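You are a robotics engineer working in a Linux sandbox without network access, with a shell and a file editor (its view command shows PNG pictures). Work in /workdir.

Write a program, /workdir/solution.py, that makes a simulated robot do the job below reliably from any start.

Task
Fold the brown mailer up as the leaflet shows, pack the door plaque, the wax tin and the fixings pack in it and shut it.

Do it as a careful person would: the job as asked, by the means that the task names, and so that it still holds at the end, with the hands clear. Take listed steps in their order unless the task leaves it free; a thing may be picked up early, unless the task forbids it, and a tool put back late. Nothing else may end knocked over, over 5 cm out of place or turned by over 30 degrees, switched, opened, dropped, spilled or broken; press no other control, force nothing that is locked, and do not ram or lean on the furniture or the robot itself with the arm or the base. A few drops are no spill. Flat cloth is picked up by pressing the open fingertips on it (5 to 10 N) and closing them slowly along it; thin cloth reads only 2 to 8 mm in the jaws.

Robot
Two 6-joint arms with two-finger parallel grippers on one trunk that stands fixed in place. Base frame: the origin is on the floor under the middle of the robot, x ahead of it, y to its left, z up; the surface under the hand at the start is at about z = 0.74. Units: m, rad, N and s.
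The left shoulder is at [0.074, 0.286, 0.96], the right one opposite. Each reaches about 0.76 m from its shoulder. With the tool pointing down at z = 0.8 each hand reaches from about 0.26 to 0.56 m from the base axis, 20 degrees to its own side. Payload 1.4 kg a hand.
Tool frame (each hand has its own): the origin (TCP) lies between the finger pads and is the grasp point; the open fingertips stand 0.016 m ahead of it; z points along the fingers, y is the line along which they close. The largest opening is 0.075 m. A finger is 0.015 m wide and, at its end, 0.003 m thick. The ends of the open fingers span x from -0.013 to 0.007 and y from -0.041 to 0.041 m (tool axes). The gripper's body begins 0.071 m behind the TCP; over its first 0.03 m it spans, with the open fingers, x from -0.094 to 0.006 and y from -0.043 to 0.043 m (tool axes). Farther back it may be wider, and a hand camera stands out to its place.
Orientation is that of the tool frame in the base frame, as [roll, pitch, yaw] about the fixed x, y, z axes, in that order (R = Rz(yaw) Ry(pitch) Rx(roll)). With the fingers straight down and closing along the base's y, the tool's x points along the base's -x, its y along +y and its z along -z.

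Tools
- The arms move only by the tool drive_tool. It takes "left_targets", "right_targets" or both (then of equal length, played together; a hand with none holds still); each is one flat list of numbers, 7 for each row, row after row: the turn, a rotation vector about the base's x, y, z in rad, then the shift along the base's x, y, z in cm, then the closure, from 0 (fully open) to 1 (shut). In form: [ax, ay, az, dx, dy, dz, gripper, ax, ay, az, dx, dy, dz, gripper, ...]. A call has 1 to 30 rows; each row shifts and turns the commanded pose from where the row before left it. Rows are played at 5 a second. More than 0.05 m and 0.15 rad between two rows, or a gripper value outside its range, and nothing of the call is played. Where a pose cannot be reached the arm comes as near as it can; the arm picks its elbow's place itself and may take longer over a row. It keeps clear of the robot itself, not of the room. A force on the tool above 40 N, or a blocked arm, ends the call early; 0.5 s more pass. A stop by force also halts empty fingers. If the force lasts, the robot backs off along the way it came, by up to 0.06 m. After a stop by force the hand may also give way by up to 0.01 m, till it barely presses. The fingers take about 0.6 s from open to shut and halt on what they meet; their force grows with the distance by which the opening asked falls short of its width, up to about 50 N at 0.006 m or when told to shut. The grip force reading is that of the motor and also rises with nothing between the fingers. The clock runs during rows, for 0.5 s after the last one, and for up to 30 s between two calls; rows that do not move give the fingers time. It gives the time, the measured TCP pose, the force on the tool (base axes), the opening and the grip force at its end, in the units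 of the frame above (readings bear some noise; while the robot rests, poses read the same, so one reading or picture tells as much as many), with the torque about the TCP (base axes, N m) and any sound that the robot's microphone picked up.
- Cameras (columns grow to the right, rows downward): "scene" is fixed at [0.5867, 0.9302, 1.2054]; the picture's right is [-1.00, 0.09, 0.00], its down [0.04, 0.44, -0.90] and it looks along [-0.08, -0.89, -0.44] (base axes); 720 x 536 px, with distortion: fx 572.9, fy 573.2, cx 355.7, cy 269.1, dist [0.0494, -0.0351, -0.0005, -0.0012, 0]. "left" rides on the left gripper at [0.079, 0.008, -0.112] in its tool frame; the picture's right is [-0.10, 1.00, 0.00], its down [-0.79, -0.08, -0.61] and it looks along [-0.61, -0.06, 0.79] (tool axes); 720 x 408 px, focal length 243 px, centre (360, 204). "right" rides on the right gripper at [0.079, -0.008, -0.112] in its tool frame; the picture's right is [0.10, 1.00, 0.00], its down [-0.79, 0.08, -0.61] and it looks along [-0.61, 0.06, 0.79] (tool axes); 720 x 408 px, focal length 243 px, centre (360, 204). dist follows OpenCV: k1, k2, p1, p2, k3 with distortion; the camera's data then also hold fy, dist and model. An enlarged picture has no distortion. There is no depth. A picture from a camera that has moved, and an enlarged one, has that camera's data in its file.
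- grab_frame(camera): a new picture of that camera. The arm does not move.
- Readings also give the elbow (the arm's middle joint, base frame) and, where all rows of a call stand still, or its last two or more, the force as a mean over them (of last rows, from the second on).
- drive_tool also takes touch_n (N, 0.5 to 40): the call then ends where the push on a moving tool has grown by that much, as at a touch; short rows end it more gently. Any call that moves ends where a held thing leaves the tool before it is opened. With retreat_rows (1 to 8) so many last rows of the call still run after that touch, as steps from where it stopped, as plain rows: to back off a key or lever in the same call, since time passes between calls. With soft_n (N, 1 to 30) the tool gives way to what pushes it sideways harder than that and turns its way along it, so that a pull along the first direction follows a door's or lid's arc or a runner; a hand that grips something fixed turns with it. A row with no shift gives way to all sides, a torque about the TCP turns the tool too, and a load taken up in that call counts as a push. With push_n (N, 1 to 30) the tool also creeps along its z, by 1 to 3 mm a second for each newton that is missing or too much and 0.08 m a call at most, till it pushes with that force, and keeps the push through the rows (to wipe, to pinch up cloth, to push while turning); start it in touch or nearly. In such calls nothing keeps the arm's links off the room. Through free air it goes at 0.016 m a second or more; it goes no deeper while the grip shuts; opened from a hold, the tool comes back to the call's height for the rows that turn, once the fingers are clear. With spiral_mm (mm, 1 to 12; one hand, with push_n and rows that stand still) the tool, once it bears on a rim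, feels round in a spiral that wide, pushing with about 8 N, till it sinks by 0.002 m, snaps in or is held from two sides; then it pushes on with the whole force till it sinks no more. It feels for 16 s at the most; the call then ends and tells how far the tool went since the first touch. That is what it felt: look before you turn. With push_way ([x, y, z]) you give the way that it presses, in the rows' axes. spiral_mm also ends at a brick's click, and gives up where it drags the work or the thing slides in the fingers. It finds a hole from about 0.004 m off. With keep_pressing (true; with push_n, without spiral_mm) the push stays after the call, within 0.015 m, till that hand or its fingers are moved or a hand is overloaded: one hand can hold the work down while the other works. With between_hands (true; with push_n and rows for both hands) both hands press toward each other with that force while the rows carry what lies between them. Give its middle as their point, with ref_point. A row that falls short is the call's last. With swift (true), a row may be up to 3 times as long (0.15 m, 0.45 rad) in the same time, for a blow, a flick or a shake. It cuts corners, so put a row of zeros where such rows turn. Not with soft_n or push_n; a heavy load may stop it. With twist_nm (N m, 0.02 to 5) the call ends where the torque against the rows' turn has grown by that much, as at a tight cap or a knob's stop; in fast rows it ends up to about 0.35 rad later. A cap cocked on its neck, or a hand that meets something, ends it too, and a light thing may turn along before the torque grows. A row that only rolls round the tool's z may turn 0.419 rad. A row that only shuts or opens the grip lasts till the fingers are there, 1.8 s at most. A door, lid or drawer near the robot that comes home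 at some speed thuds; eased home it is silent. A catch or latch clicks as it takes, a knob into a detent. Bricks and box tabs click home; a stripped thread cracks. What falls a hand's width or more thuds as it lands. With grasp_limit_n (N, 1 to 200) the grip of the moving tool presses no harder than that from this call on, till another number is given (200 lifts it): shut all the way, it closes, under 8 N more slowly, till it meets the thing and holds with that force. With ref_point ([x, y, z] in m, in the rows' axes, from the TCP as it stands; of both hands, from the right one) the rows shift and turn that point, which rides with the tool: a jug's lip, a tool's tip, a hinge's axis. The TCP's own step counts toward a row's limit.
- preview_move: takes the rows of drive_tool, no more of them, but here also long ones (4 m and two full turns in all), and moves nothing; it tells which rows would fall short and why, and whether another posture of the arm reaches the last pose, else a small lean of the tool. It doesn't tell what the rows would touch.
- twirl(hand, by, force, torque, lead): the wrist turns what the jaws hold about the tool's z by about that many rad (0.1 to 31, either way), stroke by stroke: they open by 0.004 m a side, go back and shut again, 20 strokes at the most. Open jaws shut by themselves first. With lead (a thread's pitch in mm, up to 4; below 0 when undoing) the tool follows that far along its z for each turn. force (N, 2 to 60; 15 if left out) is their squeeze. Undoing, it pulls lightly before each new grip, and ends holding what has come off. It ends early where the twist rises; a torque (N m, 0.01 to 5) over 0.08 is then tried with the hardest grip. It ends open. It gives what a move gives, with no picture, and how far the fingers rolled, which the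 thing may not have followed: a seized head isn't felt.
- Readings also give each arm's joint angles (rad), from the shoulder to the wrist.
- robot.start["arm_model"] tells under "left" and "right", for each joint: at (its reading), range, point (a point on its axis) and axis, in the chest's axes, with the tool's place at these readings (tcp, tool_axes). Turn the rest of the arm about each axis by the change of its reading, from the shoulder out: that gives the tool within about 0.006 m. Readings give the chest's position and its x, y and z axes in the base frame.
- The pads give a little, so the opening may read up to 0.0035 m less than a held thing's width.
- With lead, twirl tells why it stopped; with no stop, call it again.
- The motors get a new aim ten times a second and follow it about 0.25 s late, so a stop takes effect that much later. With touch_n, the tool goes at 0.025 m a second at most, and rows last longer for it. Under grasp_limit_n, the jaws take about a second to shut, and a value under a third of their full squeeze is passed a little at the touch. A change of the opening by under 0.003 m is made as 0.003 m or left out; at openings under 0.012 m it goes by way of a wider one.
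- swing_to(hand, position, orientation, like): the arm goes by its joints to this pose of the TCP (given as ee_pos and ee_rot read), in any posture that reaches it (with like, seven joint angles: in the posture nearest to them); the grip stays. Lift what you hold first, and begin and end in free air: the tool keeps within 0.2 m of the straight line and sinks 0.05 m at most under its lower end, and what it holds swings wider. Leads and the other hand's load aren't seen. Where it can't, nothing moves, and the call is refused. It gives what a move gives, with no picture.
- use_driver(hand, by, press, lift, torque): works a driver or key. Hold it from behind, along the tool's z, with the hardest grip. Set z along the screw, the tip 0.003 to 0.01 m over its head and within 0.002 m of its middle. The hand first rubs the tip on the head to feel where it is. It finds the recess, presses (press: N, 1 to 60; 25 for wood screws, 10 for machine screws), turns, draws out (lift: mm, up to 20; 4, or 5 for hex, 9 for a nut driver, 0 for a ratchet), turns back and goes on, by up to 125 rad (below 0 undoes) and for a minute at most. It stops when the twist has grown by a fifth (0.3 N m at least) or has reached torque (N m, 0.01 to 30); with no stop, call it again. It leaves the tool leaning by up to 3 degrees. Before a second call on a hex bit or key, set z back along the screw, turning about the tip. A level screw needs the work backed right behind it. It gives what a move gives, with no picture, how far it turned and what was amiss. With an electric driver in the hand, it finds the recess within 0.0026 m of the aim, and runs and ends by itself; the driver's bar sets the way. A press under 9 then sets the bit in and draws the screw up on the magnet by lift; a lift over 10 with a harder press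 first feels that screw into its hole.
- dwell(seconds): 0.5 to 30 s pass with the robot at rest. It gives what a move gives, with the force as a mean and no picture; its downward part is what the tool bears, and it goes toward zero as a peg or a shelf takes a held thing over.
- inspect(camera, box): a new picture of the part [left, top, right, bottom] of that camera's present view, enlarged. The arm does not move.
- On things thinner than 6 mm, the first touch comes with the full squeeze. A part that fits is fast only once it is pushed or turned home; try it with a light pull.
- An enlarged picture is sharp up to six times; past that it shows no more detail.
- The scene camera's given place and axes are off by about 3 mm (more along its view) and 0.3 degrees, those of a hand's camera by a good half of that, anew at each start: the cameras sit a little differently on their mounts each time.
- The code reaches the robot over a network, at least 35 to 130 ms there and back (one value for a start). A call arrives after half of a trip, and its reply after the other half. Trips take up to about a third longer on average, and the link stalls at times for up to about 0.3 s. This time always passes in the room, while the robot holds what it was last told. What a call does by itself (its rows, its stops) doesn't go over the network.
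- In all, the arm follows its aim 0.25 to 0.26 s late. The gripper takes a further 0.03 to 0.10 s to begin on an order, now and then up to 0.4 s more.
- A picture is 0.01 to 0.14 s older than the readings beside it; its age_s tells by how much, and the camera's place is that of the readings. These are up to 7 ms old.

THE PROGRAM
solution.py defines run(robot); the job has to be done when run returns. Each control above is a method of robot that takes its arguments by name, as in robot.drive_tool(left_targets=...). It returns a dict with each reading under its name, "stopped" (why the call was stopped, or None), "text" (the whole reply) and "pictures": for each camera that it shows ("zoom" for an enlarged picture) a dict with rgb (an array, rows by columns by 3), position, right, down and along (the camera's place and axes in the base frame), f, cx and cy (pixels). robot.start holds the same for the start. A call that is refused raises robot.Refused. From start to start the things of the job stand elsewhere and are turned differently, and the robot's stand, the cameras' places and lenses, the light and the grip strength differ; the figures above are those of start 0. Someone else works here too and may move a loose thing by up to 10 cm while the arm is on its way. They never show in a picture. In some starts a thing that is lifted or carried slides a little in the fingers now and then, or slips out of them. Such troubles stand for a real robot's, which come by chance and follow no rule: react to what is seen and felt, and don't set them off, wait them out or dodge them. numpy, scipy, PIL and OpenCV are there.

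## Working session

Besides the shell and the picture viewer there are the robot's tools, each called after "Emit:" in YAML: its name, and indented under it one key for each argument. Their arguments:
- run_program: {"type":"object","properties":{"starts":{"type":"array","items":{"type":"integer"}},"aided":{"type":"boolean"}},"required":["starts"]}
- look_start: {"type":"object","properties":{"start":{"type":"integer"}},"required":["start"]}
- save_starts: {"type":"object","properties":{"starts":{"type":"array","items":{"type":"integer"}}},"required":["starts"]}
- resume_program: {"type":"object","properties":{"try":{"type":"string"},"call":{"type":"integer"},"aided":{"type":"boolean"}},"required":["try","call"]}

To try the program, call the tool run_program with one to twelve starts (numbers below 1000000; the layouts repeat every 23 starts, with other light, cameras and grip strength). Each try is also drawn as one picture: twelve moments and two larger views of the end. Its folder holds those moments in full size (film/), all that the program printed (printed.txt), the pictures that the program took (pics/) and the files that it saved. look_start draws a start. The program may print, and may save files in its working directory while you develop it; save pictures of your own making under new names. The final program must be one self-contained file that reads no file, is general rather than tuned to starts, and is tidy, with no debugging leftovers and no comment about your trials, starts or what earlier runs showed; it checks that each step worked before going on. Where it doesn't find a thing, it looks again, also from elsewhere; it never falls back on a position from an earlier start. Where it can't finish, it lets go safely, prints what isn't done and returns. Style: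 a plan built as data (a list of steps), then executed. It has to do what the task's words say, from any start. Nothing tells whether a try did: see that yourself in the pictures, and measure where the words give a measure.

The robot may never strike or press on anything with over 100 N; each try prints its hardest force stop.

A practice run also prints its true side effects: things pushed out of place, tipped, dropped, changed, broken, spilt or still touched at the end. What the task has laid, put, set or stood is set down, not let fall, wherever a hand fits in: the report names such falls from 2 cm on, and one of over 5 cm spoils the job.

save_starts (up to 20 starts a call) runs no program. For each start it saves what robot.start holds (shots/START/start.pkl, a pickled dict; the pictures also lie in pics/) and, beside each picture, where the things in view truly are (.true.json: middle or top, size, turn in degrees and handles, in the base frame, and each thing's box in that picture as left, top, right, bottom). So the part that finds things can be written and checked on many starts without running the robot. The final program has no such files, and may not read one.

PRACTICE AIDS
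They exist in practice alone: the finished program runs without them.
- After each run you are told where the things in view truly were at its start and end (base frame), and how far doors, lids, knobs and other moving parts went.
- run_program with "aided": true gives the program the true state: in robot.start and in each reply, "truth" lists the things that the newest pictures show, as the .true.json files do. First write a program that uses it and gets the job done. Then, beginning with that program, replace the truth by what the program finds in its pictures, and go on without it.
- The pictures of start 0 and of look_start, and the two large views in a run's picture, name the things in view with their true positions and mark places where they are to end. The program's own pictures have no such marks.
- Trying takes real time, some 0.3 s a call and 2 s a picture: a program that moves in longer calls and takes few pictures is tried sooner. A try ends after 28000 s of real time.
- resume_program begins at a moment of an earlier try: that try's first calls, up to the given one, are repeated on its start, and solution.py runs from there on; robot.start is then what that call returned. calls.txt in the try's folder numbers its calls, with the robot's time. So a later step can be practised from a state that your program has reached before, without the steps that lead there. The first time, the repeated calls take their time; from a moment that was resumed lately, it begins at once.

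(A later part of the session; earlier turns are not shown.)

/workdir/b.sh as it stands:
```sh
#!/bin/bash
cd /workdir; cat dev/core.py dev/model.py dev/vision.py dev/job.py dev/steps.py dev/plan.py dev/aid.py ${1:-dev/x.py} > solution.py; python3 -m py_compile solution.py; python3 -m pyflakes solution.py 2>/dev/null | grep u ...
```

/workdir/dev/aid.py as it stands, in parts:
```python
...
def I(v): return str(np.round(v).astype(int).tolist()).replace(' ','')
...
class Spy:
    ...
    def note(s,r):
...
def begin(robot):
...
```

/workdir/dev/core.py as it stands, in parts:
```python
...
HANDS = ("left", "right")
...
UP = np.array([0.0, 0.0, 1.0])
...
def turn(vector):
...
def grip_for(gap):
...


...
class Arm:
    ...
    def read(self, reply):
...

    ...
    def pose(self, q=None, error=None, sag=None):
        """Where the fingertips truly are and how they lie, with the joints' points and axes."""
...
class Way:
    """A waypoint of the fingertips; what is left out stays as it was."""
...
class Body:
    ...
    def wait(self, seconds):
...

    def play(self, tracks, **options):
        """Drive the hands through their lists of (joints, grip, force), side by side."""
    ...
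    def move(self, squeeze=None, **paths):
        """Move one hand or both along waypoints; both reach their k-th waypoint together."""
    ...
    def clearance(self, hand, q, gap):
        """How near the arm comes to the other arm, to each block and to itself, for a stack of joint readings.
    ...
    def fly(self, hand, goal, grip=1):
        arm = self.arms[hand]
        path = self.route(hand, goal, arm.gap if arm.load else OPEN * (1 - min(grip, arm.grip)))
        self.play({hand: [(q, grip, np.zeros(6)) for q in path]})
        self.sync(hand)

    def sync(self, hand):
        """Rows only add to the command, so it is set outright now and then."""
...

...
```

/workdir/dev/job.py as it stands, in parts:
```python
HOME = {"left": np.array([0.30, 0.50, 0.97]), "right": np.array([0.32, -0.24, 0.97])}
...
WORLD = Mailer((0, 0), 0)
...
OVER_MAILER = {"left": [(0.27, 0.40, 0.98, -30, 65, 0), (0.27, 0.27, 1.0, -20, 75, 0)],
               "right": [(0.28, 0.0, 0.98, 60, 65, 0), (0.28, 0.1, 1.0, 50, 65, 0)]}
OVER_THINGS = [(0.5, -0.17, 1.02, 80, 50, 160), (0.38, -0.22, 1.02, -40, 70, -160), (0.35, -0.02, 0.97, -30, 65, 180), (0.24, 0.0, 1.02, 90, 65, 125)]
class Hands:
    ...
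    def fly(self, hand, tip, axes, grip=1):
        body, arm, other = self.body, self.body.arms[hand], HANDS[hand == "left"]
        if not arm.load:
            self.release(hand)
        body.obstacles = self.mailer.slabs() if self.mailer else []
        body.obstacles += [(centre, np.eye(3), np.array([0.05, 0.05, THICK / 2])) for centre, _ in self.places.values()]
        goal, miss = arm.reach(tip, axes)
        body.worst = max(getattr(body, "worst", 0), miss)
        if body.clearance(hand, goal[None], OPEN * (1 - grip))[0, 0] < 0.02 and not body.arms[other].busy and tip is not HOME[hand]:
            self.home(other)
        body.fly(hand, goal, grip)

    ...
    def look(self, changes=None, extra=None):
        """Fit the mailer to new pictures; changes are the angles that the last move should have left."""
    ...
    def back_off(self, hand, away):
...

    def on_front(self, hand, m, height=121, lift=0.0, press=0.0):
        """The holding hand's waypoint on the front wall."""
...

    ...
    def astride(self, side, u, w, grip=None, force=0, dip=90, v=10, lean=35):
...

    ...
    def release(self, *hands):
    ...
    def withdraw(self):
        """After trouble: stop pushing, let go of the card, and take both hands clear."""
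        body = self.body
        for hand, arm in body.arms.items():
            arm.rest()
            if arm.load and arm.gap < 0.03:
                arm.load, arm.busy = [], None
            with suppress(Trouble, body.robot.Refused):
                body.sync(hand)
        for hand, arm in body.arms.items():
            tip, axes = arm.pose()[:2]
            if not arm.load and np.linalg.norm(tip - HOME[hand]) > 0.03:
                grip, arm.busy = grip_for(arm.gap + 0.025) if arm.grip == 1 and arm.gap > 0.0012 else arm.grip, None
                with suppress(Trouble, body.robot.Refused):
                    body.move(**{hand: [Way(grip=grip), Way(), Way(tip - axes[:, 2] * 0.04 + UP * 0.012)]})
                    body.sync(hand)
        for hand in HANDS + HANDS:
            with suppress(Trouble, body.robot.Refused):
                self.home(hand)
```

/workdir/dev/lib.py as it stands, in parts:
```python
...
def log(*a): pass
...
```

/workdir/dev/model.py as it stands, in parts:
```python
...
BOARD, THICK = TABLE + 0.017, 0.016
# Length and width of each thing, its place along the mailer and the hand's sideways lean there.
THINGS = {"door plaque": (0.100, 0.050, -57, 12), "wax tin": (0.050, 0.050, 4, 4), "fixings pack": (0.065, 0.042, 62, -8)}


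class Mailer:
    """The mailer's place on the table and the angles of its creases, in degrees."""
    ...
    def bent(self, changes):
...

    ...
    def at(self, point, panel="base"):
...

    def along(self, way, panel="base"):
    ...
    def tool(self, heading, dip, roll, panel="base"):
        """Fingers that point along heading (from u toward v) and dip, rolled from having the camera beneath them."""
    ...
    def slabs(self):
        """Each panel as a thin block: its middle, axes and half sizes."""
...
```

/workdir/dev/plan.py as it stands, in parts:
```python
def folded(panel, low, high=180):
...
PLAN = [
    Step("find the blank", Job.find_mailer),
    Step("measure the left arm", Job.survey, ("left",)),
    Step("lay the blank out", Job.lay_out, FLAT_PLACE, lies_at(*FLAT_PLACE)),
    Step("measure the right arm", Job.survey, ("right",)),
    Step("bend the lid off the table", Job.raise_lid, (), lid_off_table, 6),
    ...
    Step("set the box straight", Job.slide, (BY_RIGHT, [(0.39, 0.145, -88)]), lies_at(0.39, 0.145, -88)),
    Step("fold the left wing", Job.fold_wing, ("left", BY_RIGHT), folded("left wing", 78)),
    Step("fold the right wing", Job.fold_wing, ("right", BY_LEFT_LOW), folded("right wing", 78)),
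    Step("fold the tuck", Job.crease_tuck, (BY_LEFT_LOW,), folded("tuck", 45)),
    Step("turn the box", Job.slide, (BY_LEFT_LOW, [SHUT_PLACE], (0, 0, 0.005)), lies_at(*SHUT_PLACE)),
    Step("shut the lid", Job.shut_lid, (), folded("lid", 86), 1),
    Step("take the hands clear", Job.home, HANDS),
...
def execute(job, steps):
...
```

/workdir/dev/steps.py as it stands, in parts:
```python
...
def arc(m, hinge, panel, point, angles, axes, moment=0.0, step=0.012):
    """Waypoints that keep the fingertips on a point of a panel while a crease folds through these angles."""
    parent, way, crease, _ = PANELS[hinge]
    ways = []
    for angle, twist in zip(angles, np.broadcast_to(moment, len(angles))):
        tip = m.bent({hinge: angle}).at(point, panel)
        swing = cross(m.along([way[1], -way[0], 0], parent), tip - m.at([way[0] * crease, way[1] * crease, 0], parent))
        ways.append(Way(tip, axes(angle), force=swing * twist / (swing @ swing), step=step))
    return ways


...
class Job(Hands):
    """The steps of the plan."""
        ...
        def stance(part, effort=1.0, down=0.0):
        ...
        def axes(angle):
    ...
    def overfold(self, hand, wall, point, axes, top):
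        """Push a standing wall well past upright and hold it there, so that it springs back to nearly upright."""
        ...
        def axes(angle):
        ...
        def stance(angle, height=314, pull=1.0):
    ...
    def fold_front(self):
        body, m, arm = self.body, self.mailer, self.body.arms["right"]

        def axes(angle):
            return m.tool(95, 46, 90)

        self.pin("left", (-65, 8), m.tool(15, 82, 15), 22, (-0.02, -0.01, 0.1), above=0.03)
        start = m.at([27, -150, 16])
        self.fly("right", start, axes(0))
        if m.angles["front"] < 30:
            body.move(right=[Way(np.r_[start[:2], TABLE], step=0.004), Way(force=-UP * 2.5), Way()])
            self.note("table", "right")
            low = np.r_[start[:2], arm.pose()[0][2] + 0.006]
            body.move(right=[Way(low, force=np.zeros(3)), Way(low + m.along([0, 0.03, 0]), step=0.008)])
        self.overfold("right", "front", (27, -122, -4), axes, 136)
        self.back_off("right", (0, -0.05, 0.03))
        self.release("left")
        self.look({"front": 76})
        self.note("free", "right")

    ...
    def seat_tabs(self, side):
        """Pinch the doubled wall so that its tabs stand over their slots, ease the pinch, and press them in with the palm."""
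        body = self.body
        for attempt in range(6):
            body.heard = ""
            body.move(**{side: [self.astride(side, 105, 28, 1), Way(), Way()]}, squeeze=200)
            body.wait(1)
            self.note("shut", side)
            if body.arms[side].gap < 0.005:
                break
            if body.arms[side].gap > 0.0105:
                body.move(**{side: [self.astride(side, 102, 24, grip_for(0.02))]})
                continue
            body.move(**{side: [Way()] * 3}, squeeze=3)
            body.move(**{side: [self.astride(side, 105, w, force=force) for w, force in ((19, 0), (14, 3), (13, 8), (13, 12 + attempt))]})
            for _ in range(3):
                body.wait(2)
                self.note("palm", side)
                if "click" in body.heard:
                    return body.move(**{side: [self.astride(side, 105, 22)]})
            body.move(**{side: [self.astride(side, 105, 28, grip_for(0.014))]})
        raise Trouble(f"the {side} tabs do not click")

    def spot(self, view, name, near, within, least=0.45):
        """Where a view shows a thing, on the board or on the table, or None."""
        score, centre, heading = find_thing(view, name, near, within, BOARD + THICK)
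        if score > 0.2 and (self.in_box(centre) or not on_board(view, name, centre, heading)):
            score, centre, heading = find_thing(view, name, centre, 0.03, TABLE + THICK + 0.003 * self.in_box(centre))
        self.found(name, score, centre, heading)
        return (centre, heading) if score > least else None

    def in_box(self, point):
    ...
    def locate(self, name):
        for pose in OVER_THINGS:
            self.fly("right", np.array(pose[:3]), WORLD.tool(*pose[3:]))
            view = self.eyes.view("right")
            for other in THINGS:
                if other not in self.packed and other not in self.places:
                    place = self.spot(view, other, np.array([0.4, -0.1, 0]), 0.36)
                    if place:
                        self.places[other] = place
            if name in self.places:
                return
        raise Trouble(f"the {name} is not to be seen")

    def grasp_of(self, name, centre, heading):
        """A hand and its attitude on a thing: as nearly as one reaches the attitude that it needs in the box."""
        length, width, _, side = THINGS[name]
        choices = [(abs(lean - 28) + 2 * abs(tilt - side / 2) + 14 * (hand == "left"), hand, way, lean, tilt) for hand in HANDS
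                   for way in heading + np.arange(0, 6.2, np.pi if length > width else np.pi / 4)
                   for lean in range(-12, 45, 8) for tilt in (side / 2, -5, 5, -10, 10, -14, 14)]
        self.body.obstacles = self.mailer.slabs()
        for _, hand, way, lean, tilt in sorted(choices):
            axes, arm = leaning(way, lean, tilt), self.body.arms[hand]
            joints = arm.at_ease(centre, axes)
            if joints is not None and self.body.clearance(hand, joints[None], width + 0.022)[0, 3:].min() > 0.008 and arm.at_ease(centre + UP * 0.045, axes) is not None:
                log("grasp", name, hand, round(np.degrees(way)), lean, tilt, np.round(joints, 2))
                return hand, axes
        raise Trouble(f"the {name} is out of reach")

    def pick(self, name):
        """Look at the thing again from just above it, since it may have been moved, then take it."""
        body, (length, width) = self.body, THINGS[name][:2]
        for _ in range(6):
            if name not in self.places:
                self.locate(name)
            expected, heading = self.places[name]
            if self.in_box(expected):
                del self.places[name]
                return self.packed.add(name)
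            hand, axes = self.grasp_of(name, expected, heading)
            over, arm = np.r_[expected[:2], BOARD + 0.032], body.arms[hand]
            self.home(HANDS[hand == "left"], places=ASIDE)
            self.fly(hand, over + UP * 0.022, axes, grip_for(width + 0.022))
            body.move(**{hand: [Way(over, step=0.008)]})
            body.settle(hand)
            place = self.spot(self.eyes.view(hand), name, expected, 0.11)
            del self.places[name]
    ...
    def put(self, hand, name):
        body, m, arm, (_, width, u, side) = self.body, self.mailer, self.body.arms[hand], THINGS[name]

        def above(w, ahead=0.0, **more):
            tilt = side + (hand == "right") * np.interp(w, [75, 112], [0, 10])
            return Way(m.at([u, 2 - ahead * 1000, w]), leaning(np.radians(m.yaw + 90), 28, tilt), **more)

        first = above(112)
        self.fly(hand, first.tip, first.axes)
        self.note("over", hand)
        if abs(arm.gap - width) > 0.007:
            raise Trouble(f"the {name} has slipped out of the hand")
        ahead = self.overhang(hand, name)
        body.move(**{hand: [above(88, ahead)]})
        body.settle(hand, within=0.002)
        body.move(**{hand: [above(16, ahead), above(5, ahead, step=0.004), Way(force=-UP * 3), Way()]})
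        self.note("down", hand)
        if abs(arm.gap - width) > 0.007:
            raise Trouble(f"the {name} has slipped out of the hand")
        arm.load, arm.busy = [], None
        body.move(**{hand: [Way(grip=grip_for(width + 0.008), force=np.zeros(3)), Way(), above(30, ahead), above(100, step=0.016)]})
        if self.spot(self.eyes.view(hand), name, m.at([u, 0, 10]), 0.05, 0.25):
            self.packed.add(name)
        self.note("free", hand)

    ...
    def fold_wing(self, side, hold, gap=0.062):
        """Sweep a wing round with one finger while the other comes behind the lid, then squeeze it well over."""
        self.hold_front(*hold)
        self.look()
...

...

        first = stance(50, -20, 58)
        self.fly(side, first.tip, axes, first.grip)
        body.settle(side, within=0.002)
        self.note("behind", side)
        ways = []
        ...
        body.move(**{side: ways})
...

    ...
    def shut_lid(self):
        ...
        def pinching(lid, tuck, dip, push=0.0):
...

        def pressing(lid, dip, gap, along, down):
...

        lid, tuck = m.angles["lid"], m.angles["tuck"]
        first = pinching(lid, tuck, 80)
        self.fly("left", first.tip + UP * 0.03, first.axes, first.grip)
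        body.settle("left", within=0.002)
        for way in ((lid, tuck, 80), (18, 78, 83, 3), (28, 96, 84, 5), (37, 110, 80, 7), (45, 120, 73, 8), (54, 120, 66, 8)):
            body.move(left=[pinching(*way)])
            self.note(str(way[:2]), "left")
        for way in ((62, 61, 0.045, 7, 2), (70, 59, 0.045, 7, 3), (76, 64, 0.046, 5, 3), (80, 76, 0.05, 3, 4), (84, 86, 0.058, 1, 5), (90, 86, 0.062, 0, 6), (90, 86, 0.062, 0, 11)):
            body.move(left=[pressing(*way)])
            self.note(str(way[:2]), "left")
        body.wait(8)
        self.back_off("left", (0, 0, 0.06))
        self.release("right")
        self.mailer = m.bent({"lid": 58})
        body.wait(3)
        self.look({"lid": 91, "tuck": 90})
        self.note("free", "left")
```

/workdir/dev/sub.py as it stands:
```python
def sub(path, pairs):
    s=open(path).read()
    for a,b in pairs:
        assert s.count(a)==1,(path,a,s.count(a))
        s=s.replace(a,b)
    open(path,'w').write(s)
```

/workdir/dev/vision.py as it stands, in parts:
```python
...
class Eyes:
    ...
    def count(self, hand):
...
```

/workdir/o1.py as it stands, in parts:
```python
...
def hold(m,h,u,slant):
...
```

```bash
cd /workdir && python3 - <<'E'
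exec(open('dev/sub.py').read())
sub('dev/core.py',[
('''        self.play({hand: [(q, grip, np.zeros(6)) for q in path]})
''','''        self.play({hand: [(q, grip if k >= len(path) // 2 else min(grip, arm.grip), np.zeros(6)) for k, q in enumerate(path)]})
'''),
])
sub('dev/model.py',[
('''# Length and width of each thing, its place along the mailer and the hand's sideways lean there.
THINGS = {"door plaque": (0.100, 0.050, -57, 12), "wax tin": (0.050, 0.050, 4, 4), "fixings pack": (0.065, 0.042, 62, -8)}
''','''# Length and width (m), the place along the mailer (mm), the hand's sideways lean there, and the score that counts as seen.
Thing = namedtuple("Thing", "length width place lean plain")
THINGS = {"door plaque": Thing(0.100, 0.050, -57, 12, 0.42), "wax tin": Thing(0.050, 0.050, 4, 4, 0.5),
          "fixings pack": Thing(0.065, 0.042, 62, -8, 0.57)}
'''),
])
sub('dev/job.py',[
('''            if not arm.load and np.linalg.norm(tip - HOME[hand]) > 0.03:
                grip, arm.busy = grip_for(arm.gap + 0.025) if arm.grip == 1 and arm.gap > 0.0012 else arm.grip, None
                with suppress(Trouble, body.robot.Refused):
                    body.move(**{hand: [Way(grip=grip), Way(), Way(tip - axes[:, 2] * 0.04 + UP * 0.012)]})
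                    body.sync(hand)
''','''            body.obstacles = self.mailer.slabs() if self.mailer else []
            if not arm.load and (arm.busy or body.clearance(hand, arm.q[None], arm.gap)[0, 1:-4].min() < 0.012):
                grip, arm.busy = grip_for(arm.gap + 0.025) if 0.0012 < arm.gap < 0.02 else arm.grip, None
                with suppress(Trouble, body.robot.Refused):
                    body.move(**{hand: [Way(grip=grip), Way(), Way(tip - axes[:, 2] * 0.07 + UP * 0.015)]})
                    body.sync(hand)
'''),
])
sub('dev/steps.py',[
("        tip = m.bent({hinge: angle}).at(point, panel)\n","        tip = m.bent({hinge: angle}).at(point(angle) if callable(point) else point, panel)\n"),
('''            return m.tool(95, 46, 90)

''','''            return m.tool(95, 46, 90)

        def point(angle):
            """Till the wall is as steep as the finger's back, its edge rides on one spot of that."""
            return np.array([27, -139.5, -1.5]) + turn([np.radians(min(angle - 56, 0)), 0, 0]) @ [0, 17.5, -2.5]

'''),
('''            low = np.r_[start[:2], arm.pose()[0][2] + 0.006]
            body.move(right=[Way(low, force=np.zeros(3)), Way(low + m.along([0, 0.03, 0]), step=0.008)])
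        self.overfold("right", "front", (27, -122, -4), axes, 136)
''','''            low, under = arm.pose()[0][2] + 0.006, m.at(point(m.angles["front"]), "front")
            body.move(right=[Way(np.r_[start[:2], low], force=np.zeros(3)), Way(np.r_[under[:2], low], step=0.008)])
        self.overfold("right", "front", point, axes, 136)
'''),
('''        body = self.body
        for attempt in range(6):
            body.heard = ""
            body.move''','''        body, body.heard = self.body, ""
        for attempt in range(6):
            body.move'''.replace('body, body.heard = self.body, ""','body = self.body\n        body.heard = ""')),
('''            if body.arms[side].gap < 0.005:
                break
''','''            if body.arms[side].gap < 0.005:
                break
            if body.heard.count("click") >= 2:
                return body.move(**{side: [self.astride(side, 105, 22)]})
'''),
('''    def spot(self, view, name, near, within, least=0.45):''','''    def spot(self, view, name, near, within, allowance=0.0):'''),
("return (centre, heading) if score > least else None","return (centre, heading) if score > THINGS[name].plain - allowance else None"),
("        for pose in OVER_THINGS:\n","        for pose in np.roll(OVER_THINGS, -self.attempt, 0):\n"),
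("length, width, _, side = THINGS[name]","length, width, _, side, _ = THINGS[name]"),
('''            expected, heading = self.places[name]
            if self.in_box(expected):
                del self.places[name]
''','''            expected, heading = self.places.pop(name)
            if self.in_box(expected):
'''),
("            del self.places[name]\n            if place:","            if place:"),
("(_, width, u, side) = self.body","(_, width, u, side, _) = self.body"),
("[u, 2 - ahead * 1000, w]","[u, 4 - ahead * 1000, w]"),
('''        first = stance(50, -20, 58)
        self.fly(side, first.tip, axes, first.grip)
''','''        first = stance(50, -20, 58)
        body.move(**{hold[0]: [self.on_front(hold[0], m, press=7)]})
        self.fly(side, first.tip, axes, first.grip)
'''),
('''        for way in ((lid, tuck, 80), (18, 78, 83, 3), (28, 96, 84, 5), (37, 110, 80, 7), (45, 120, 73, 8), (54, 120, 66, 8)):
            body.move(left=[pinching(*way)])
            self.note(str(way[:2]), "left")
        for way in ((62, 61, 0.045, 7, 2), (70, 59, 0.045, 7, 3), (76, 64, 0.046, 5, 3), (80, 76, 0.05, 3, 4), (84, 86, 0.058, 1, 5), (90, 86, 0.062, 0, 6), (90, 86, 0.062, 0, 11)):
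            body.move(left=[pressing(*way)])
            self.note(str(way[:2]), "left")
        body.wait(8)
        self.back_off("left", (0, 0, 0.06))
        self.release("right")
        self.mailer = m.bent({"lid": 58})
        body.wait(3)
        self.look({"lid": 91, "tuck": 90})
        self.note("free", "left")''','''        for way in folding:
            body.move(left=[pinching(*way)])
            self.note(I(way[:2]), "left")
        for way in closing:
            body.move(left=[pressing(*way)])
            self.note(str(way[:2]), "left")
        body.wait(8)
        self.back_off("left", (0, 0, 0.08))
        self.release("right")
        self.mailer = m.bent({"lid": 58, "tuck": 70})
        for hand in HANDS:
            self.fly(hand, np.array(OVER_MAILER[hand][0][:3]), WORLD.tool(*OVER_MAILER[hand][0][3:]))
        self.look({"lid": 91, "tuck": 89})
        self.note("free", "left")'''),
('''        first = pinching(lid, tuck, 80)
''','''        folding = [(lid, tuck, 80), (18, 78, 83, 3), (28, 96, 84, 5), (37, 110, 80, 7), (45, 120, 73, 8), (54, 120, 66, 8)]
        closing = [(62, 61, 0.045, 7, 2), (70, 59, 0.045, 7, 3), (76, 64, 0.046, 5, 3), (80, 76, 0.05, 3, 4),
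                   (84, 86, 0.058, 1, 5), (90, 86, 0.062, 0, 6), (90, 86, 0.062, 0, 11)]
        if lid > 66 and tuck > 80:
            folding, closing = [], [way for way in closing if way[0] > min(lid, 82)]
        elif lid > 18:
            folding[:3] = [(lid, tuck, 62), (min(lid, 46), 80, 72, 3), (min(lid, 40), 96, 78, 5)]
        first = pinching(*folding[0]) if folding else pressing(lid, *closing[0][1:])
'''),
])
sub('dev/plan.py',[('folded("lid", 86), 1)','folded("lid", 86), 4)'),('folded("left wing", 78))','folded("left wing", 78), 4)'),('folded("right wing", 78))','folded("right wing", 78), 4)')])
E
python3 - <<'E'
exec(open('/workdir/dev/lib.py').read())
m=WORLD
for a in (18,30,45,56,70):
    p=np.array([27, -139.5, -1.5]) + turn([np.radians(min(a - 56, 0)), 0, 0]) @ [0, 17.5, -2.5]
    b=m.bent({'front':a}); print(a,(b.at(p,'front')-m.centre)*1000,(b.at([27,-139.5,-1.5],'front')-m.centre)*1000)
E
python3 dev/dry.py 2 'crease the front' 'hands clear'
```

```text
18 [  27.   -128.67    5.26] [  27.   -136.39   21.16]
30 [  27.   -122.74   19.34] [  27.   -130.46   35.25]
45 [  27.   -111.44   34.72] [  27.   -119.15   50.63]
56 [  27.   -100.81   43.86] [  27.   -108.52   59.76]
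70 [ 27.   -89.18  50.88] [ 27.   -92.81  68.18]
k0 fold the front wall up TROUBLE the left hand finds no free way
k1 crease the front wall TROUBLE the left hand finds no free way
crease the front wall      limL:1/1 missL203:-54/-54 standL:4/4 missL205:-37/-37 missL208:-11/-11 missL210:-48/-48 missL212:-108/-108
```

```bash
cd /workdir && sed -i 's/\[0, 1:-4\].min() < 0.012/[0, 1:-4].min() < 0.03/' dev/job.py && cat > dev/e12.py <<'E'
_bs=Job.back_stop
def bs(j):
    _bs(j)
    if j.attempt==0 and j.sab:
        m=j.mailer; j.mailer=Mailer(m.at([0,-j.sab,0]),m.yaw,m.angles); log('SABOTAGE',j.sab)
Job.back_stop=bs
def run(robot):
    j=begin(robot); j.sab=[0,10,16][int(round(j.body.robot.T['brown mailer']['yaw']))%3]; execute(j,PLAN[j.next:])
E
python3 dev/dry.py 2 'bend the lid' 'hands clear' 'I=str'; ./b.sh dev/e12.py
```

```text
bend the lid off the table limL:1/1 missL137:4/9
fold the back wall up      zoneR:9/9 limL:6/6
crease the front wall      zoneR:12/15
fold the front wall up     zoneR:0/0
fold the left back ear in  limL:6/16
fold the right front ear i standRF:10/14 zoneRF:3/4 zoneR:-3/-1
raise the right side wall  zoneR:4/5
fold the left wing         limL:6/13
fold the tuck              limR:1/1
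shut the lid               limL:6/11
```

Emit:
run_program:
  starts: [46,53,59,60,61,65,66,71,72,73,74,86]
  aided: true

```text
start 46: the program ran to its end; ended at 999 s after 560 calls; force stops 0; side effects: none; picture: runs/087_start46/film.png
truly, at the start (base frame, m): brown mailer middle [0.434, 0.152, 0.741], turned -29.0 degrees; door plaque middle [0.393, -0.33, 0.765], turned 16.0 degrees; brown mailer inside top [0.435, 0.155, 0.743], turned -29.0 degrees; wax tin middle [0.374, -0.252, 0.765], turned 13.0 degrees; fixings pack middle [0.356, -0.174, 0.765], turned 8.0 degrees; brown mailer left front ear middle [0.266, 0.128, 0.741], turned to -0.0 degrees (shut 90.0, open 0.0); brown mailer front wall middle [0.384, 0.062, 0.741], turned to 0.0 degrees (shut 90.0, open 0.0); brown mailer left outer wall middle [0.307, 0.222, 0.741], turned to -0.0 degrees (shut 90.0, open 0.0); brown mailer left wall top middle [0.272, 0.241, 0.741], turned to 0.0 degrees (shut 90.0, open 0.0); brown mailer left inner wall middle [0.237, 0.26, 0.741], turned to -0.0 degrees (shut 90.0, open 0.0); order board middle [0.374, -0.252, 0.748], turned 13.0 degrees; brown mailer right front ear middle [0.502, -0.003, 0.741], turned to -0.0 degrees (shut 90.0, open 0.0); brown mailer left back ear middle [0.365, 0.306, 0.741], turned to 0.0 degrees (shut 90.0, open 0.0); brown mailer back wall middle [0.484, 0.242, 0.741], turned to -0.0 degrees (shut 90.0, open 0.0); brown mailer right outer wall middle [0.56, 0.082, 0.741], turned to 0.0 degrees (shut 90.0, open 0.0); brown mailer right wall top middle [0.595, 0.062, 0.741], turned to 0.0 degrees (shut 90.0, open 0.0)
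truly, at the end (base frame, m): brown mailer middle [0.373, 0.138, 0.741], turned -97.0 degrees; order board middle [0.374, -0.252, 0.748], turned 13.0 degrees; brown mailer left wall top middle [0.385, 0.242, 0.815], turned to 81.4 degrees (shut 90.0, open 0.0); brown mailer left front ear middle [0.349, 0.247, 0.777], turned to 89.6 degrees (shut 90.0, open 0.0); brown mailer right wall top middle [0.361, 0.033, 0.815], turned to 82.6 degrees (shut 90.0, open 0.0); brown mailer left outer wall middle [0.386, 0.246, 0.778], turned to 89.7 degrees (shut 90.0, open 0.0); brown mailer left inner wall middle [0.385, 0.239, 0.78], turned to 98.0 degrees (shut 90.0, open 0.0); brown mailer left lid wing middle [0.385, 0.233, 0.785], turned to 92.7 degrees (shut 90.0, open 0.0); brown mailer right outer wall middle [0.36, 0.03, 0.778], turned to 89.7 degrees (shut 90.0, open 0.0); brown mailer right front ear middle [0.324, 0.038, 0.777], turned to 89.6 degrees (shut 90.0, open 0.0); brown mailer right inner wall middle [0.361, 0.037, 0.779], turned to 96.8 degrees (shut 90.0, open 0.0); brown mailer lid middle [0.373, 0.138, 0.812], turned to 91.0 degrees (shut 90.0, open 0.0); brown mailer front wall middle [0.306, 0.146, 0.778], turned to 89.3 degrees (shut 90.0, open 0.0); brown mailer tuck flap middle [0.309, 0.145, 0.777], turned to 88.7 degrees (shut 90.0, open 0.0); brown mailer back wall middle [0.438, 0.13, 0.778], turned to 91.0 degrees (shut 90.0, open 0.0)
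truly, parts that move: brown mailer left front ear turns from 90 (shut) to 0 (open) degrees: -0 at the start, -0 to 139.8 on the way, 89.6 at the end; brown mailer front wall turns from 90 (shut) to 0 (open) degrees: 0 at the start, 0 to 130.3 on the way, 89.3 at the end; brown mailer left outer wall turns from 90 (shut) to 0 (open) degrees: -0 at the start, -0 to 90.3 on the way, 89.7 at the end; brown mailer left wall top turns from 90 (shut) to 0 (open) degrees: 0 at the start, 0 to 99.3 on the way, 81.4 at the end; brown mailer left inner wall turns from 90 (shut) to 0 (open) degrees: -0 at the start, -0 to 110.9 on the way, 98 at the end; brown mailer right front ear turns from 90 (shut) to 0 (open) degrees: -0 at the start, -0 to 146.1 on the way, 89.6 at the end; brown mailer left back ear turns from 90 (shut) to 0 (open) degrees: 0 at the start, -44.5 to 141.7 on the way, 89.6 at the end; brown mailer back wall turns from 90 (shut) to 0 (open) degrees: -0 at the start, -0 to 151.3 on the way, 91 at the end
Trouble while trying to pack the wax tin: stopped in row 5 (right hand): the held thing left the tool; the commanded pose is now the measured one
The mailer is folded, packed and shut.

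start 53: the program ran to its end; ended at 1130 s after 630 calls; force stops 0; side effects: none; picture: runs/087_start53/film.png
truly, at the start (base frame, m): brown mailer middle [0.293, 0.131, 0.741], turned -103.0 degrees; door plaque middle [0.227, -0.204, 0.765], turned -93.0 degrees; brown mailer inside top [0.297, 0.131, 0.743], turned -103.0 degrees; wax tin middle [0.306, -0.212, 0.765], turned -96.0 degrees; fixings pack middle [0.386, -0.22, 0.765], turned -101.0 degrees; order board middle [0.306, -0.212, 0.748], turned -96.0 degrees; brown mailer right outer wall middle [0.26, -0.01, 0.741], turned to 0.0 degrees (shut 90.0, open 0.0); brown mailer right inner wall middle [0.242, -0.087, 0.741], turned to 0.0 degrees (shut 90.0, open 0.0); brown mailer right back ear middle [0.362, -0.023, 0.741], turned to 0.0 degrees (shut 90.0, open 0.0); brown mailer right front ear middle [0.163, 0.023, 0.741], turned to -0.0 degrees (shut 90.0, open 0.0); brown mailer right wall top middle [0.251, -0.049, 0.741], turned to 0.0 degrees (shut 90.0, open 0.0); brown mailer front wall middle [0.193, 0.155, 0.741], turned to 0.0 degrees (shut 90.0, open 0.0); brown mailer back wall middle [0.394, 0.108, 0.741], turned to -0.0 degrees (shut 90.0, open 0.0); brown mailer right lid wing middle [0.465, -0.037, 0.741], turned to 0.0 degrees (shut 90.0, open 0.0); brown mailer left outer wall middle [0.326, 0.273, 0.741], turned to 0.0 degrees (shut 90.0, open 0.0); brown mailer left front ear middle [0.225, 0.286, 0.741], turned to -0.0 degrees (shut 90.0, open 0.0)
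truly, at the end (base frame, m): brown mailer middle [0.302, 0.129, 0.741], turned -122.0 degrees; door plaque middle [0.33, 0.186, 0.751], turned 151.0 degrees; brown mailer inside top [0.306, 0.127, 0.743], turned -122.0 degrees; wax tin middle [0.303, 0.123, 0.751], turned 143.0 degrees; fixings pack middle [0.276, 0.069, 0.751], turned 147.0 degrees; order board middle [0.306, -0.212, 0.748], turned -96.0 degrees; brown mailer right lid wing middle [0.278, 0.03, 0.877], turned to 90.3 degrees (shut 90.0, open 0.0); brown mailer left lid wing middle [0.38, 0.194, 0.877], turned to 91.1 degrees (shut 90.0, open 0.0); brown mailer left wall top middle [0.358, 0.218, 0.815], turned to 81.4 degrees (shut 90.0, open 0.0); brown mailer left front ear middle [0.327, 0.238, 0.777], turned to 89.6 degrees (shut 90.0, open 0.0); brown mailer right wall top middle [0.247, 0.04, 0.815], turned to 83.9 degrees (shut 90.0, open 0.0); brown mailer left outer wall middle [0.36, 0.221, 0.778], turned to 89.7 degrees (shut 90.0, open 0.0); brown mailer left inner wall middle [0.356, 0.215, 0.78], turned to 98.0 degrees (shut 90.0, open 0.0); brown mailer right outer wall middle [0.245, 0.037, 0.778], turned to 89.7 degrees (shut 90.0, open 0.0); brown mailer right inner wall middle [0.249, 0.043, 0.779], turned to 95.6 degrees (shut 90.0, open 0.0); brown mailer lid middle [0.352, 0.098, 0.879], turned to 4.3 degrees (shut 90.0, open 0.0)
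truly, parts that move: brown mailer right outer wall turns from 90 (shut) to 0 (open) degrees: 0 at the start, 0 to 89.9 on the way, 89.7 at the end; brown mailer right inner wall turns from 90 (shut) to 0 (open) degrees: 0 at the start, 0 to 107.3 on the way, 95.6 at the end; brown mailer right back ear turns from 90 (shut) to 0 (open) degrees: 0 at the start, -27.9 to 146.2 on the way, 89.6 at the end; brown mailer right front ear turns from 90 (shut) to 0 (open) degrees: -0 at the start, -0.4 to 146.2 on the way, 89.6 at the end; brown mailer right wall top turns from 90 (shut) to 0 (open) degrees: 0 at the start, 0 to 98.4 on the way, 83.9 at the end; brown mailer front wall turns from 90 (shut) to 0 (open) degrees: 0 at the start, 0 to 134.4 on the way, 89.7 at the end; brown mailer back wall turns from 90 (shut) to 0 (open) degrees: -0 at the start, -0 to 147.2 on the way, 91 at the end; brown mailer right lid wing turns from 90 (shut) to 0 (open) degrees: 0 at the start, 0 to 153.9 on the way, 90.3 at the end
Trouble while trying to measure the left arm: the left camera does not see the blank well
The mailer is folded, packed and shut.

start 59: the program ran to its end; ended at 1246 s after 721 calls; force stops 0; side effects: none; picture: runs/087_start59/film.png
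truly, at the start (base frame, m): brown mailer middle [0.406, 0.168, 0.741], turned -61.0 degrees; door plaque middle [0.515, -0.184, 0.765], turned 91.0 degrees; brown mailer inside top [0.41, 0.17, 0.743], turned -61.0 degrees; wax tin middle [0.435, -0.181, 0.765], turned 88.0 degrees; fixings pack middle [0.355, -0.178, 0.765], turned 83.0 degrees; brown mailer front wall middle [0.316, 0.119, 0.741], turned to 0.0 degrees (shut 90.0, open 0.0); brown mailer left front ear middle [0.252, 0.238, 0.741], turned to -0.0 degrees (shut 90.0, open 0.0); brown mailer right front ear middle [0.382, 0.001, 0.741], turned to -0.0 degrees (shut 90.0, open 0.0); brown mailer left outer wall middle [0.336, 0.295, 0.741], turned to 0.0 degrees (shut 90.0, open 0.0); brown mailer right outer wall middle [0.476, 0.041, 0.741], turned to 0.0 degrees (shut 90.0, open 0.0); brown mailer left wall top middle [0.317, 0.33, 0.741], turned to 0.0 degrees (shut 90.0, open 0.0); brown mailer back wall middle [0.497, 0.218, 0.741], turned to -0.0 degrees (shut 90.0, open 0.0); brown mailer right wall top middle [0.495, 0.006, 0.741], turned to 0.0 degrees (shut 90.0, open 0.0); brown mailer left inner wall middle [0.298, 0.365, 0.741], turned to 0.0 degrees (shut 90.0, open 0.0); brown mailer left back ear middle [0.43, 0.335, 0.741], turned to 0.0 degrees (shut 90.0, open 0.0); brown mailer right back ear middle [0.56, 0.098, 0.741], turned to 0.0 degrees (shut 90.0, open 0.0)
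truly, at the end (base frame, m): brown mailer middle [0.388, 0.143, 0.741], turned -94.0 degrees; door plaque middle [0.393, 0.203, 0.751], turned -6.0 degrees; brown mailer inside top [0.392, 0.143, 0.743], turned -94.0 degrees; wax tin middle [0.393, 0.138, 0.751], turned 83.0 degrees; fixings pack middle [0.385, 0.081, 0.751], turned -5.0 degrees; order board middle [0.435, -0.181, 0.748], turned 88.0 degrees; brown mailer left lid wing middle [0.389, 0.239, 0.827], turned to 92.1 degrees (shut 90.0, open 0.0); brown mailer left wall top middle [0.394, 0.248, 0.815], turned to 81.8 degrees (shut 90.0, open 0.0); brown mailer right wall top middle [0.381, 0.038, 0.815], turned to 82.1 degrees (shut 90.0, open 0.0); brown mailer right lid wing middle [0.377, 0.046, 0.827], turned to 90.1 degrees (shut 90.0, open 0.0); brown mailer left outer wall middle [0.395, 0.251, 0.778], turned to 89.7 degrees (shut 90.0, open 0.0); brown mailer left inner wall middle [0.394, 0.244, 0.779], turned to 97.5 degrees (shut 90.0, open 0.0); brown mailer right outer wall middle [0.381, 0.035, 0.778], turned to 89.7 degrees (shut 90.0, open 0.0); brown mailer right inner wall middle [0.381, 0.042, 0.779], turned to 97.3 degrees (shut 90.0, open 0.0); brown mailer tuck flap middle [0.313, 0.148, 0.874], turned to 51.7 degrees (shut 90.0, open 0.0); brown mailer lid middle [0.398, 0.142, 0.85], turned to 56.0 degrees (shut 90.0, open 0.0)
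truly, parts that move: brown mailer front wall turns from 90 (shut) to 0 (open) degrees: 0 at the start, 0 to 129.2 on the way, 91 at the end; brown mailer left front ear turns from 90 (shut) to 0 (open) degrees: -0 at the start, -0 to 138.5 on the way, 89.6 at the end; brown mailer right front ear turns from 90 (shut) to 0 (open) degrees: -0 at the start, -0 to 144.4 on the way, 89.6 at the end; brown mailer left outer wall turns from 90 (shut) to 0 (open) degrees: 0 at the start, 0 to 90.3 on the way, 89.7 at the end; brown mailer right outer wall turns from 90 (shut) to 0 (open) degrees: 0 at the start, 0 to 89.9 on the way, 89.7 at the end; brown mailer left wall top turns from 90 (shut) to 0 (open) degrees: 0 at the start, 0 to 99.1 on the way, 81.8 at the end; brown mailer back wall turns from 90 (shut) to 0 (open) degrees: -0 at the start, -0 to 149.8 on the way, 91 at the end; brown mailer right wall top turns from 90 (shut) to 0 (open) degrees: 0 at the start, 0 to 98.2 on the way, 82.1 at the end
Not done: shut the lid; take the hands clear

start 60: the program ran to its end; ended at 1183 s after 682 calls; force stops 0; side effects: none; picture: runs/087_start60/film.png
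truly, at the start (base frame, m): brown mailer middle [0.413, 0.117, 0.741], turned -55.0 degrees; door plaque middle [0.333, -0.21, 0.765], turned -92.0 degrees; brown mailer inside top [0.416, 0.119, 0.743], turned -55.0 degrees; wax tin middle [0.413, -0.216, 0.765], turned -95.0 degrees; fixings pack middle [0.492, -0.223, 0.765], turned -100.0 degrees; brown mailer front wall middle [0.329, 0.058, 0.741], turned to 0.0 degrees (shut 90.0, open 0.0); brown mailer left front ear middle [0.252, 0.169, 0.741], turned to -0.0 degrees (shut 90.0, open 0.0); order board middle [0.413, -0.216, 0.748], turned -95.0 degrees; brown mailer right front ear middle [0.407, -0.052, 0.741], turned to -0.0 degrees (shut 90.0, open 0.0); brown mailer left outer wall middle [0.33, 0.236, 0.741], turned to 0.0 degrees (shut 90.0, open 0.0); brown mailer left wall top middle [0.307, 0.268, 0.741], turned to 0.0 degrees (shut 90.0, open 0.0); brown mailer left inner wall middle [0.284, 0.3, 0.741], turned to 0.0 degrees (shut 90.0, open 0.0); brown mailer right outer wall middle [0.496, -0.002, 0.741], turned to 0.0 degrees (shut 90.0, open 0.0); brown mailer back wall middle [0.497, 0.176, 0.741], turned to -0.0 degrees (shut 90.0, open 0.0); brown mailer right wall top middle [0.519, -0.035, 0.741], turned to 0.0 degrees (shut 90.0, open 0.0); brown mailer left back ear middle [0.419, 0.286, 0.741], turned to 0.0 degrees (shut 90.0, open 0.0)
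truly, at the end (base frame, m): brown mailer middle [0.39, 0.135, 0.741], turned -95.0 degrees; door plaque middle [0.409, 0.191, 0.751], turned 175.0 degrees; brown mailer inside top [0.394, 0.134, 0.743], turned -95.0 degrees; wax tin middle [0.395, 0.132, 0.751], turned -99.0 degrees; fixings pack middle [0.394, 0.071, 0.751], turned 174.0 degrees; order board middle [0.413, -0.216, 0.748], turned -95.0 degrees; brown mailer left lid wing middle [0.393, 0.231, 0.827], turned to 91.9 degrees (shut 90.0, open 0.0); brown mailer left wall top middle [0.398, 0.239, 0.815], turned to 81.0 degrees (shut 90.0, open 0.0); brown mailer right wall top middle [0.381, 0.03, 0.815], turned to 82.8 degrees (shut 90.0, open 0.0); brown mailer right lid wing middle [0.377, 0.038, 0.827], turned to 89.8 degrees (shut 90.0, open 0.0); brown mailer left outer wall middle [0.399, 0.243, 0.778], turned to 89.7 degrees (shut 90.0, open 0.0); brown mailer left inner wall middle [0.398, 0.236, 0.78], turned to 98.4 degrees (shut 90.0, open 0.0); brown mailer right outer wall middle [0.381, 0.026, 0.778], turned to 89.7 degrees (shut 90.0, open 0.0); brown mailer right inner wall middle [0.381, 0.034, 0.779], turned to 96.6 degrees (shut 90.0, open 0.0); brown mailer tuck flap middle [0.315, 0.141, 0.875], turned to 50.0 degrees (shut 90.0, open 0.0); brown mailer lid middle [0.4, 0.134, 0.85], turned to 56.0 degrees (shut 90.0, open 0.0)
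truly, parts that move: brown mailer front wall turns from 90 (shut) to 0 (open) degrees: 0 at the start, 0 to 133.8 on the way, 91 at the end; brown mailer left front ear turns from 90 (shut) to 0 (open) degrees: -0 at the start, -0 to 141.4 on the way, 89.6 at the end; brown mailer right front ear turns from 90 (shut) to 0 (open) degrees: -0 at the start, -0 to 145.3 on the way, 89.6 at the end; brown mailer left outer wall turns from 90 (shut) to 0 (open) degrees: 0 at the start, 0 to 90.3 on the way, 89.7 at the end; brown mailer left wall top turns from 90 (shut) to 0 (open) degrees: 0 at the start, -0.1 to 99.2 on the way, 81 at the end; brown mailer left inner wall turns from 90 (shut) to 0 (open) degrees: 0 at the start, 0 to 110 on the way, 98.4 at the end; brown mailer right outer wall turns from 90 (shut) to 0 (open) degrees: 0 at the start, -0.1 to 90 on the way, 89.7 at the end; brown mailer back wall turns from 90 (shut) to 0 (open) degrees: -0 at the start, -0 to 148.6 on the way, 91 at the end
Not done: shut the lid; take the hands clear

start 61: the program ran to its end; ended at 1089 s after 612 calls; force stops 0; side effects: none; picture: runs/087_start61/film.png
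truly, at the start (base frame, m): brown mailer middle [0.325, 0.13, 0.741], turned -78.0 degrees; door plaque middle [0.308, -0.344, 0.765], turned 18.0 degrees; brown mailer inside top [0.329, 0.131, 0.743], turned -78.0 degrees; wax tin middle [0.287, -0.267, 0.765], turned 15.0 degrees; fixings pack middle [0.266, -0.19, 0.765], turned 10.0 degrees; order board middle [0.287, -0.267, 0.748], turned 15.0 degrees; brown mailer front wall middle [0.224, 0.108, 0.741], turned to 0.0 degrees (shut 90.0, open 0.0); brown mailer right front ear middle [0.254, -0.024, 0.741], turned to -0.0 degrees (shut 90.0, open 0.0); brown mailer right outer wall middle [0.355, -0.012, 0.741], turned to 0.0 degrees (shut 90.0, open 0.0); brown mailer right inner wall middle [0.372, -0.089, 0.741], turned to 0.0 degrees (shut 90.0, open 0.0); brown mailer right wall top middle [0.363, -0.051, 0.741], turned to 0.0 degrees (shut 90.0, open 0.0); brown mailer back wall middle [0.426, 0.151, 0.741], turned to -0.0 degrees (shut 90.0, open 0.0); brown mailer left front ear middle [0.197, 0.241, 0.741], turned to -0.0 degrees (shut 90.0, open 0.0); brown mailer right back ear middle [0.453, 0.019, 0.741], turned to 0.0 degrees (shut 90.0, open 0.0); brown mailer left outer wall middle [0.295, 0.272, 0.741], turned to 0.0 degrees (shut 90.0, open 0.0); brown mailer left wall top middle [0.286, 0.311, 0.741], turned to 0.0 degrees (shut 90.0, open 0.0)
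truly, at the end (base frame, m): brown mailer middle [0.382, 0.145, 0.741], turned -95.0 degrees; order board middle [0.287, -0.267, 0.748], turned 15.0 degrees; brown mailer left wall top middle [0.391, 0.249, 0.815], turned to 80.9 degrees (shut 90.0, open 0.0); brown mailer left front ear middle [0.354, 0.252, 0.777], turned to 89.6 degrees (shut 90.0, open 0.0); brown mailer left outer wall middle [0.391, 0.253, 0.778], turned to 89.7 degrees (shut 90.0, open 0.0); brown mailer right wall top middle [0.372, 0.04, 0.815], turned to 83.6 degrees (shut 90.0, open 0.0); brown mailer left inner wall middle [0.391, 0.246, 0.78], turned to 98.4 degrees (shut 90.0, open 0.0); brown mailer left lid wing middle [0.391, 0.24, 0.785], turned to 91.7 degrees (shut 90.0, open 0.0); brown mailer right outer wall middle [0.372, 0.036, 0.778], turned to 89.7 degrees (shut 90.0, open 0.0); brown mailer right inner wall middle [0.373, 0.044, 0.779], turned to 95.8 degrees (shut 90.0, open 0.0); brown mailer right lid wing middle [0.374, 0.048, 0.785], turned to 90.3 degrees (shut 90.0, open 0.0); brown mailer lid middle [0.382, 0.145, 0.812], turned to 91.0 degrees (shut 90.0, open 0.0); brown mailer front wall middle [0.315, 0.15, 0.778], turned to 89.3 degrees (shut 90.0, open 0.0); brown mailer tuck flap middle [0.318, 0.15, 0.777], turned to 88.7 degrees (shut 90.0, open 0.0); brown mailer back wall middle [0.447, 0.139, 0.778], turned to 91.0 degrees (shut 90.0, open 0.0)
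truly, parts that move: brown mailer front wall turns from 90 (shut) to 0 (open) degrees: 0 at the start, 0 to 130.2 on the way, 89.3 at the end; brown mailer right front ear turns from 90 (shut) to 0 (open) degrees: -0 at the start, -0 to 145.8 on the way, 89.6 at the end; brown mailer right outer wall turns from 90 (shut) to 0 (open) degrees: 0 at the start, 0 to 90 on the way, 89.7 at the end; brown mailer right inner wall turns from 90 (shut) to 0 (open) degrees: 0 at the start, 0 to 106 on the way, 95.8 at the end; brown mailer right wall top turns from 90 (shut) to 0 (open) degrees: 0 at the start, 0 to 98.2 on the way, 83.6 at the end; brown mailer back wall turns from 90 (shut) to 0 (open) degrees: -0 at the start, -0 to 147.5 on the way, 91 at the end; brown mailer left front ear turns from 90 (shut) to 0 (open) degrees: -0 at the start, -0 to 140 on the way, 89.6 at the end; brown mailer right back ear turns from 90 (shut) to 0 (open) degrees: 0 at the start, -29 to 148.1 on the way, 89.6 at the end
The mailer is folded, packed and shut.

start 65: the program ran to its end; ended at 1303 s after 737 calls; force stops 1, the hardest at 40 N; side effects: none; picture: runs/087_start65/film.png
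truly, at the start (base frame, m): brown mailer middle [0.319, 0.259, 0.741], turned -91.0 degrees; door plaque middle [0.225, -0.096, 0.765], turned -77.0 degrees; brown mailer inside top [0.323, 0.259, 0.743], turned -91.0 degrees; wax tin middle [0.304, -0.082, 0.765], turned -80.0 degrees; fixings pack middle [0.382, -0.068, 0.765], turned -85.0 degrees; order board middle [0.304, -0.082, 0.748], turned -80.0 degrees; brown mailer back wall middle [0.422, 0.257, 0.741], turned to -0.0 degrees (shut 90.0, open 0.0); brown mailer right inner wall middle [0.314, 0.035, 0.741], turned to 0.0 degrees (shut 90.0, open 0.0); brown mailer front wall middle [0.216, 0.261, 0.741], turned to 0.0 degrees (shut 90.0, open 0.0); brown mailer right wall top middle [0.315, 0.074, 0.741], turned to 0.0 degrees (shut 90.0, open 0.0); brown mailer left outer wall middle [0.322, 0.404, 0.741], turned to 0.0 degrees (shut 90.0, open 0.0); brown mailer left back ear middle [0.423, 0.392, 0.741], turned to 0.0 degrees (shut 90.0, open 0.0); brown mailer right outer wall middle [0.316, 0.114, 0.741], turned to 0.0 degrees (shut 90.0, open 0.0); brown mailer right back ear middle [0.418, 0.122, 0.741], turned to 0.0 degrees (shut 90.0, open 0.0); brown mailer left wall top middle [0.323, 0.444, 0.741], turned to 0.0 degrees (shut 90.0, open 0.0); brown mailer left front ear middle [0.22, 0.396, 0.741], turned to -0.0 degrees (shut 90.0, open 0.0)
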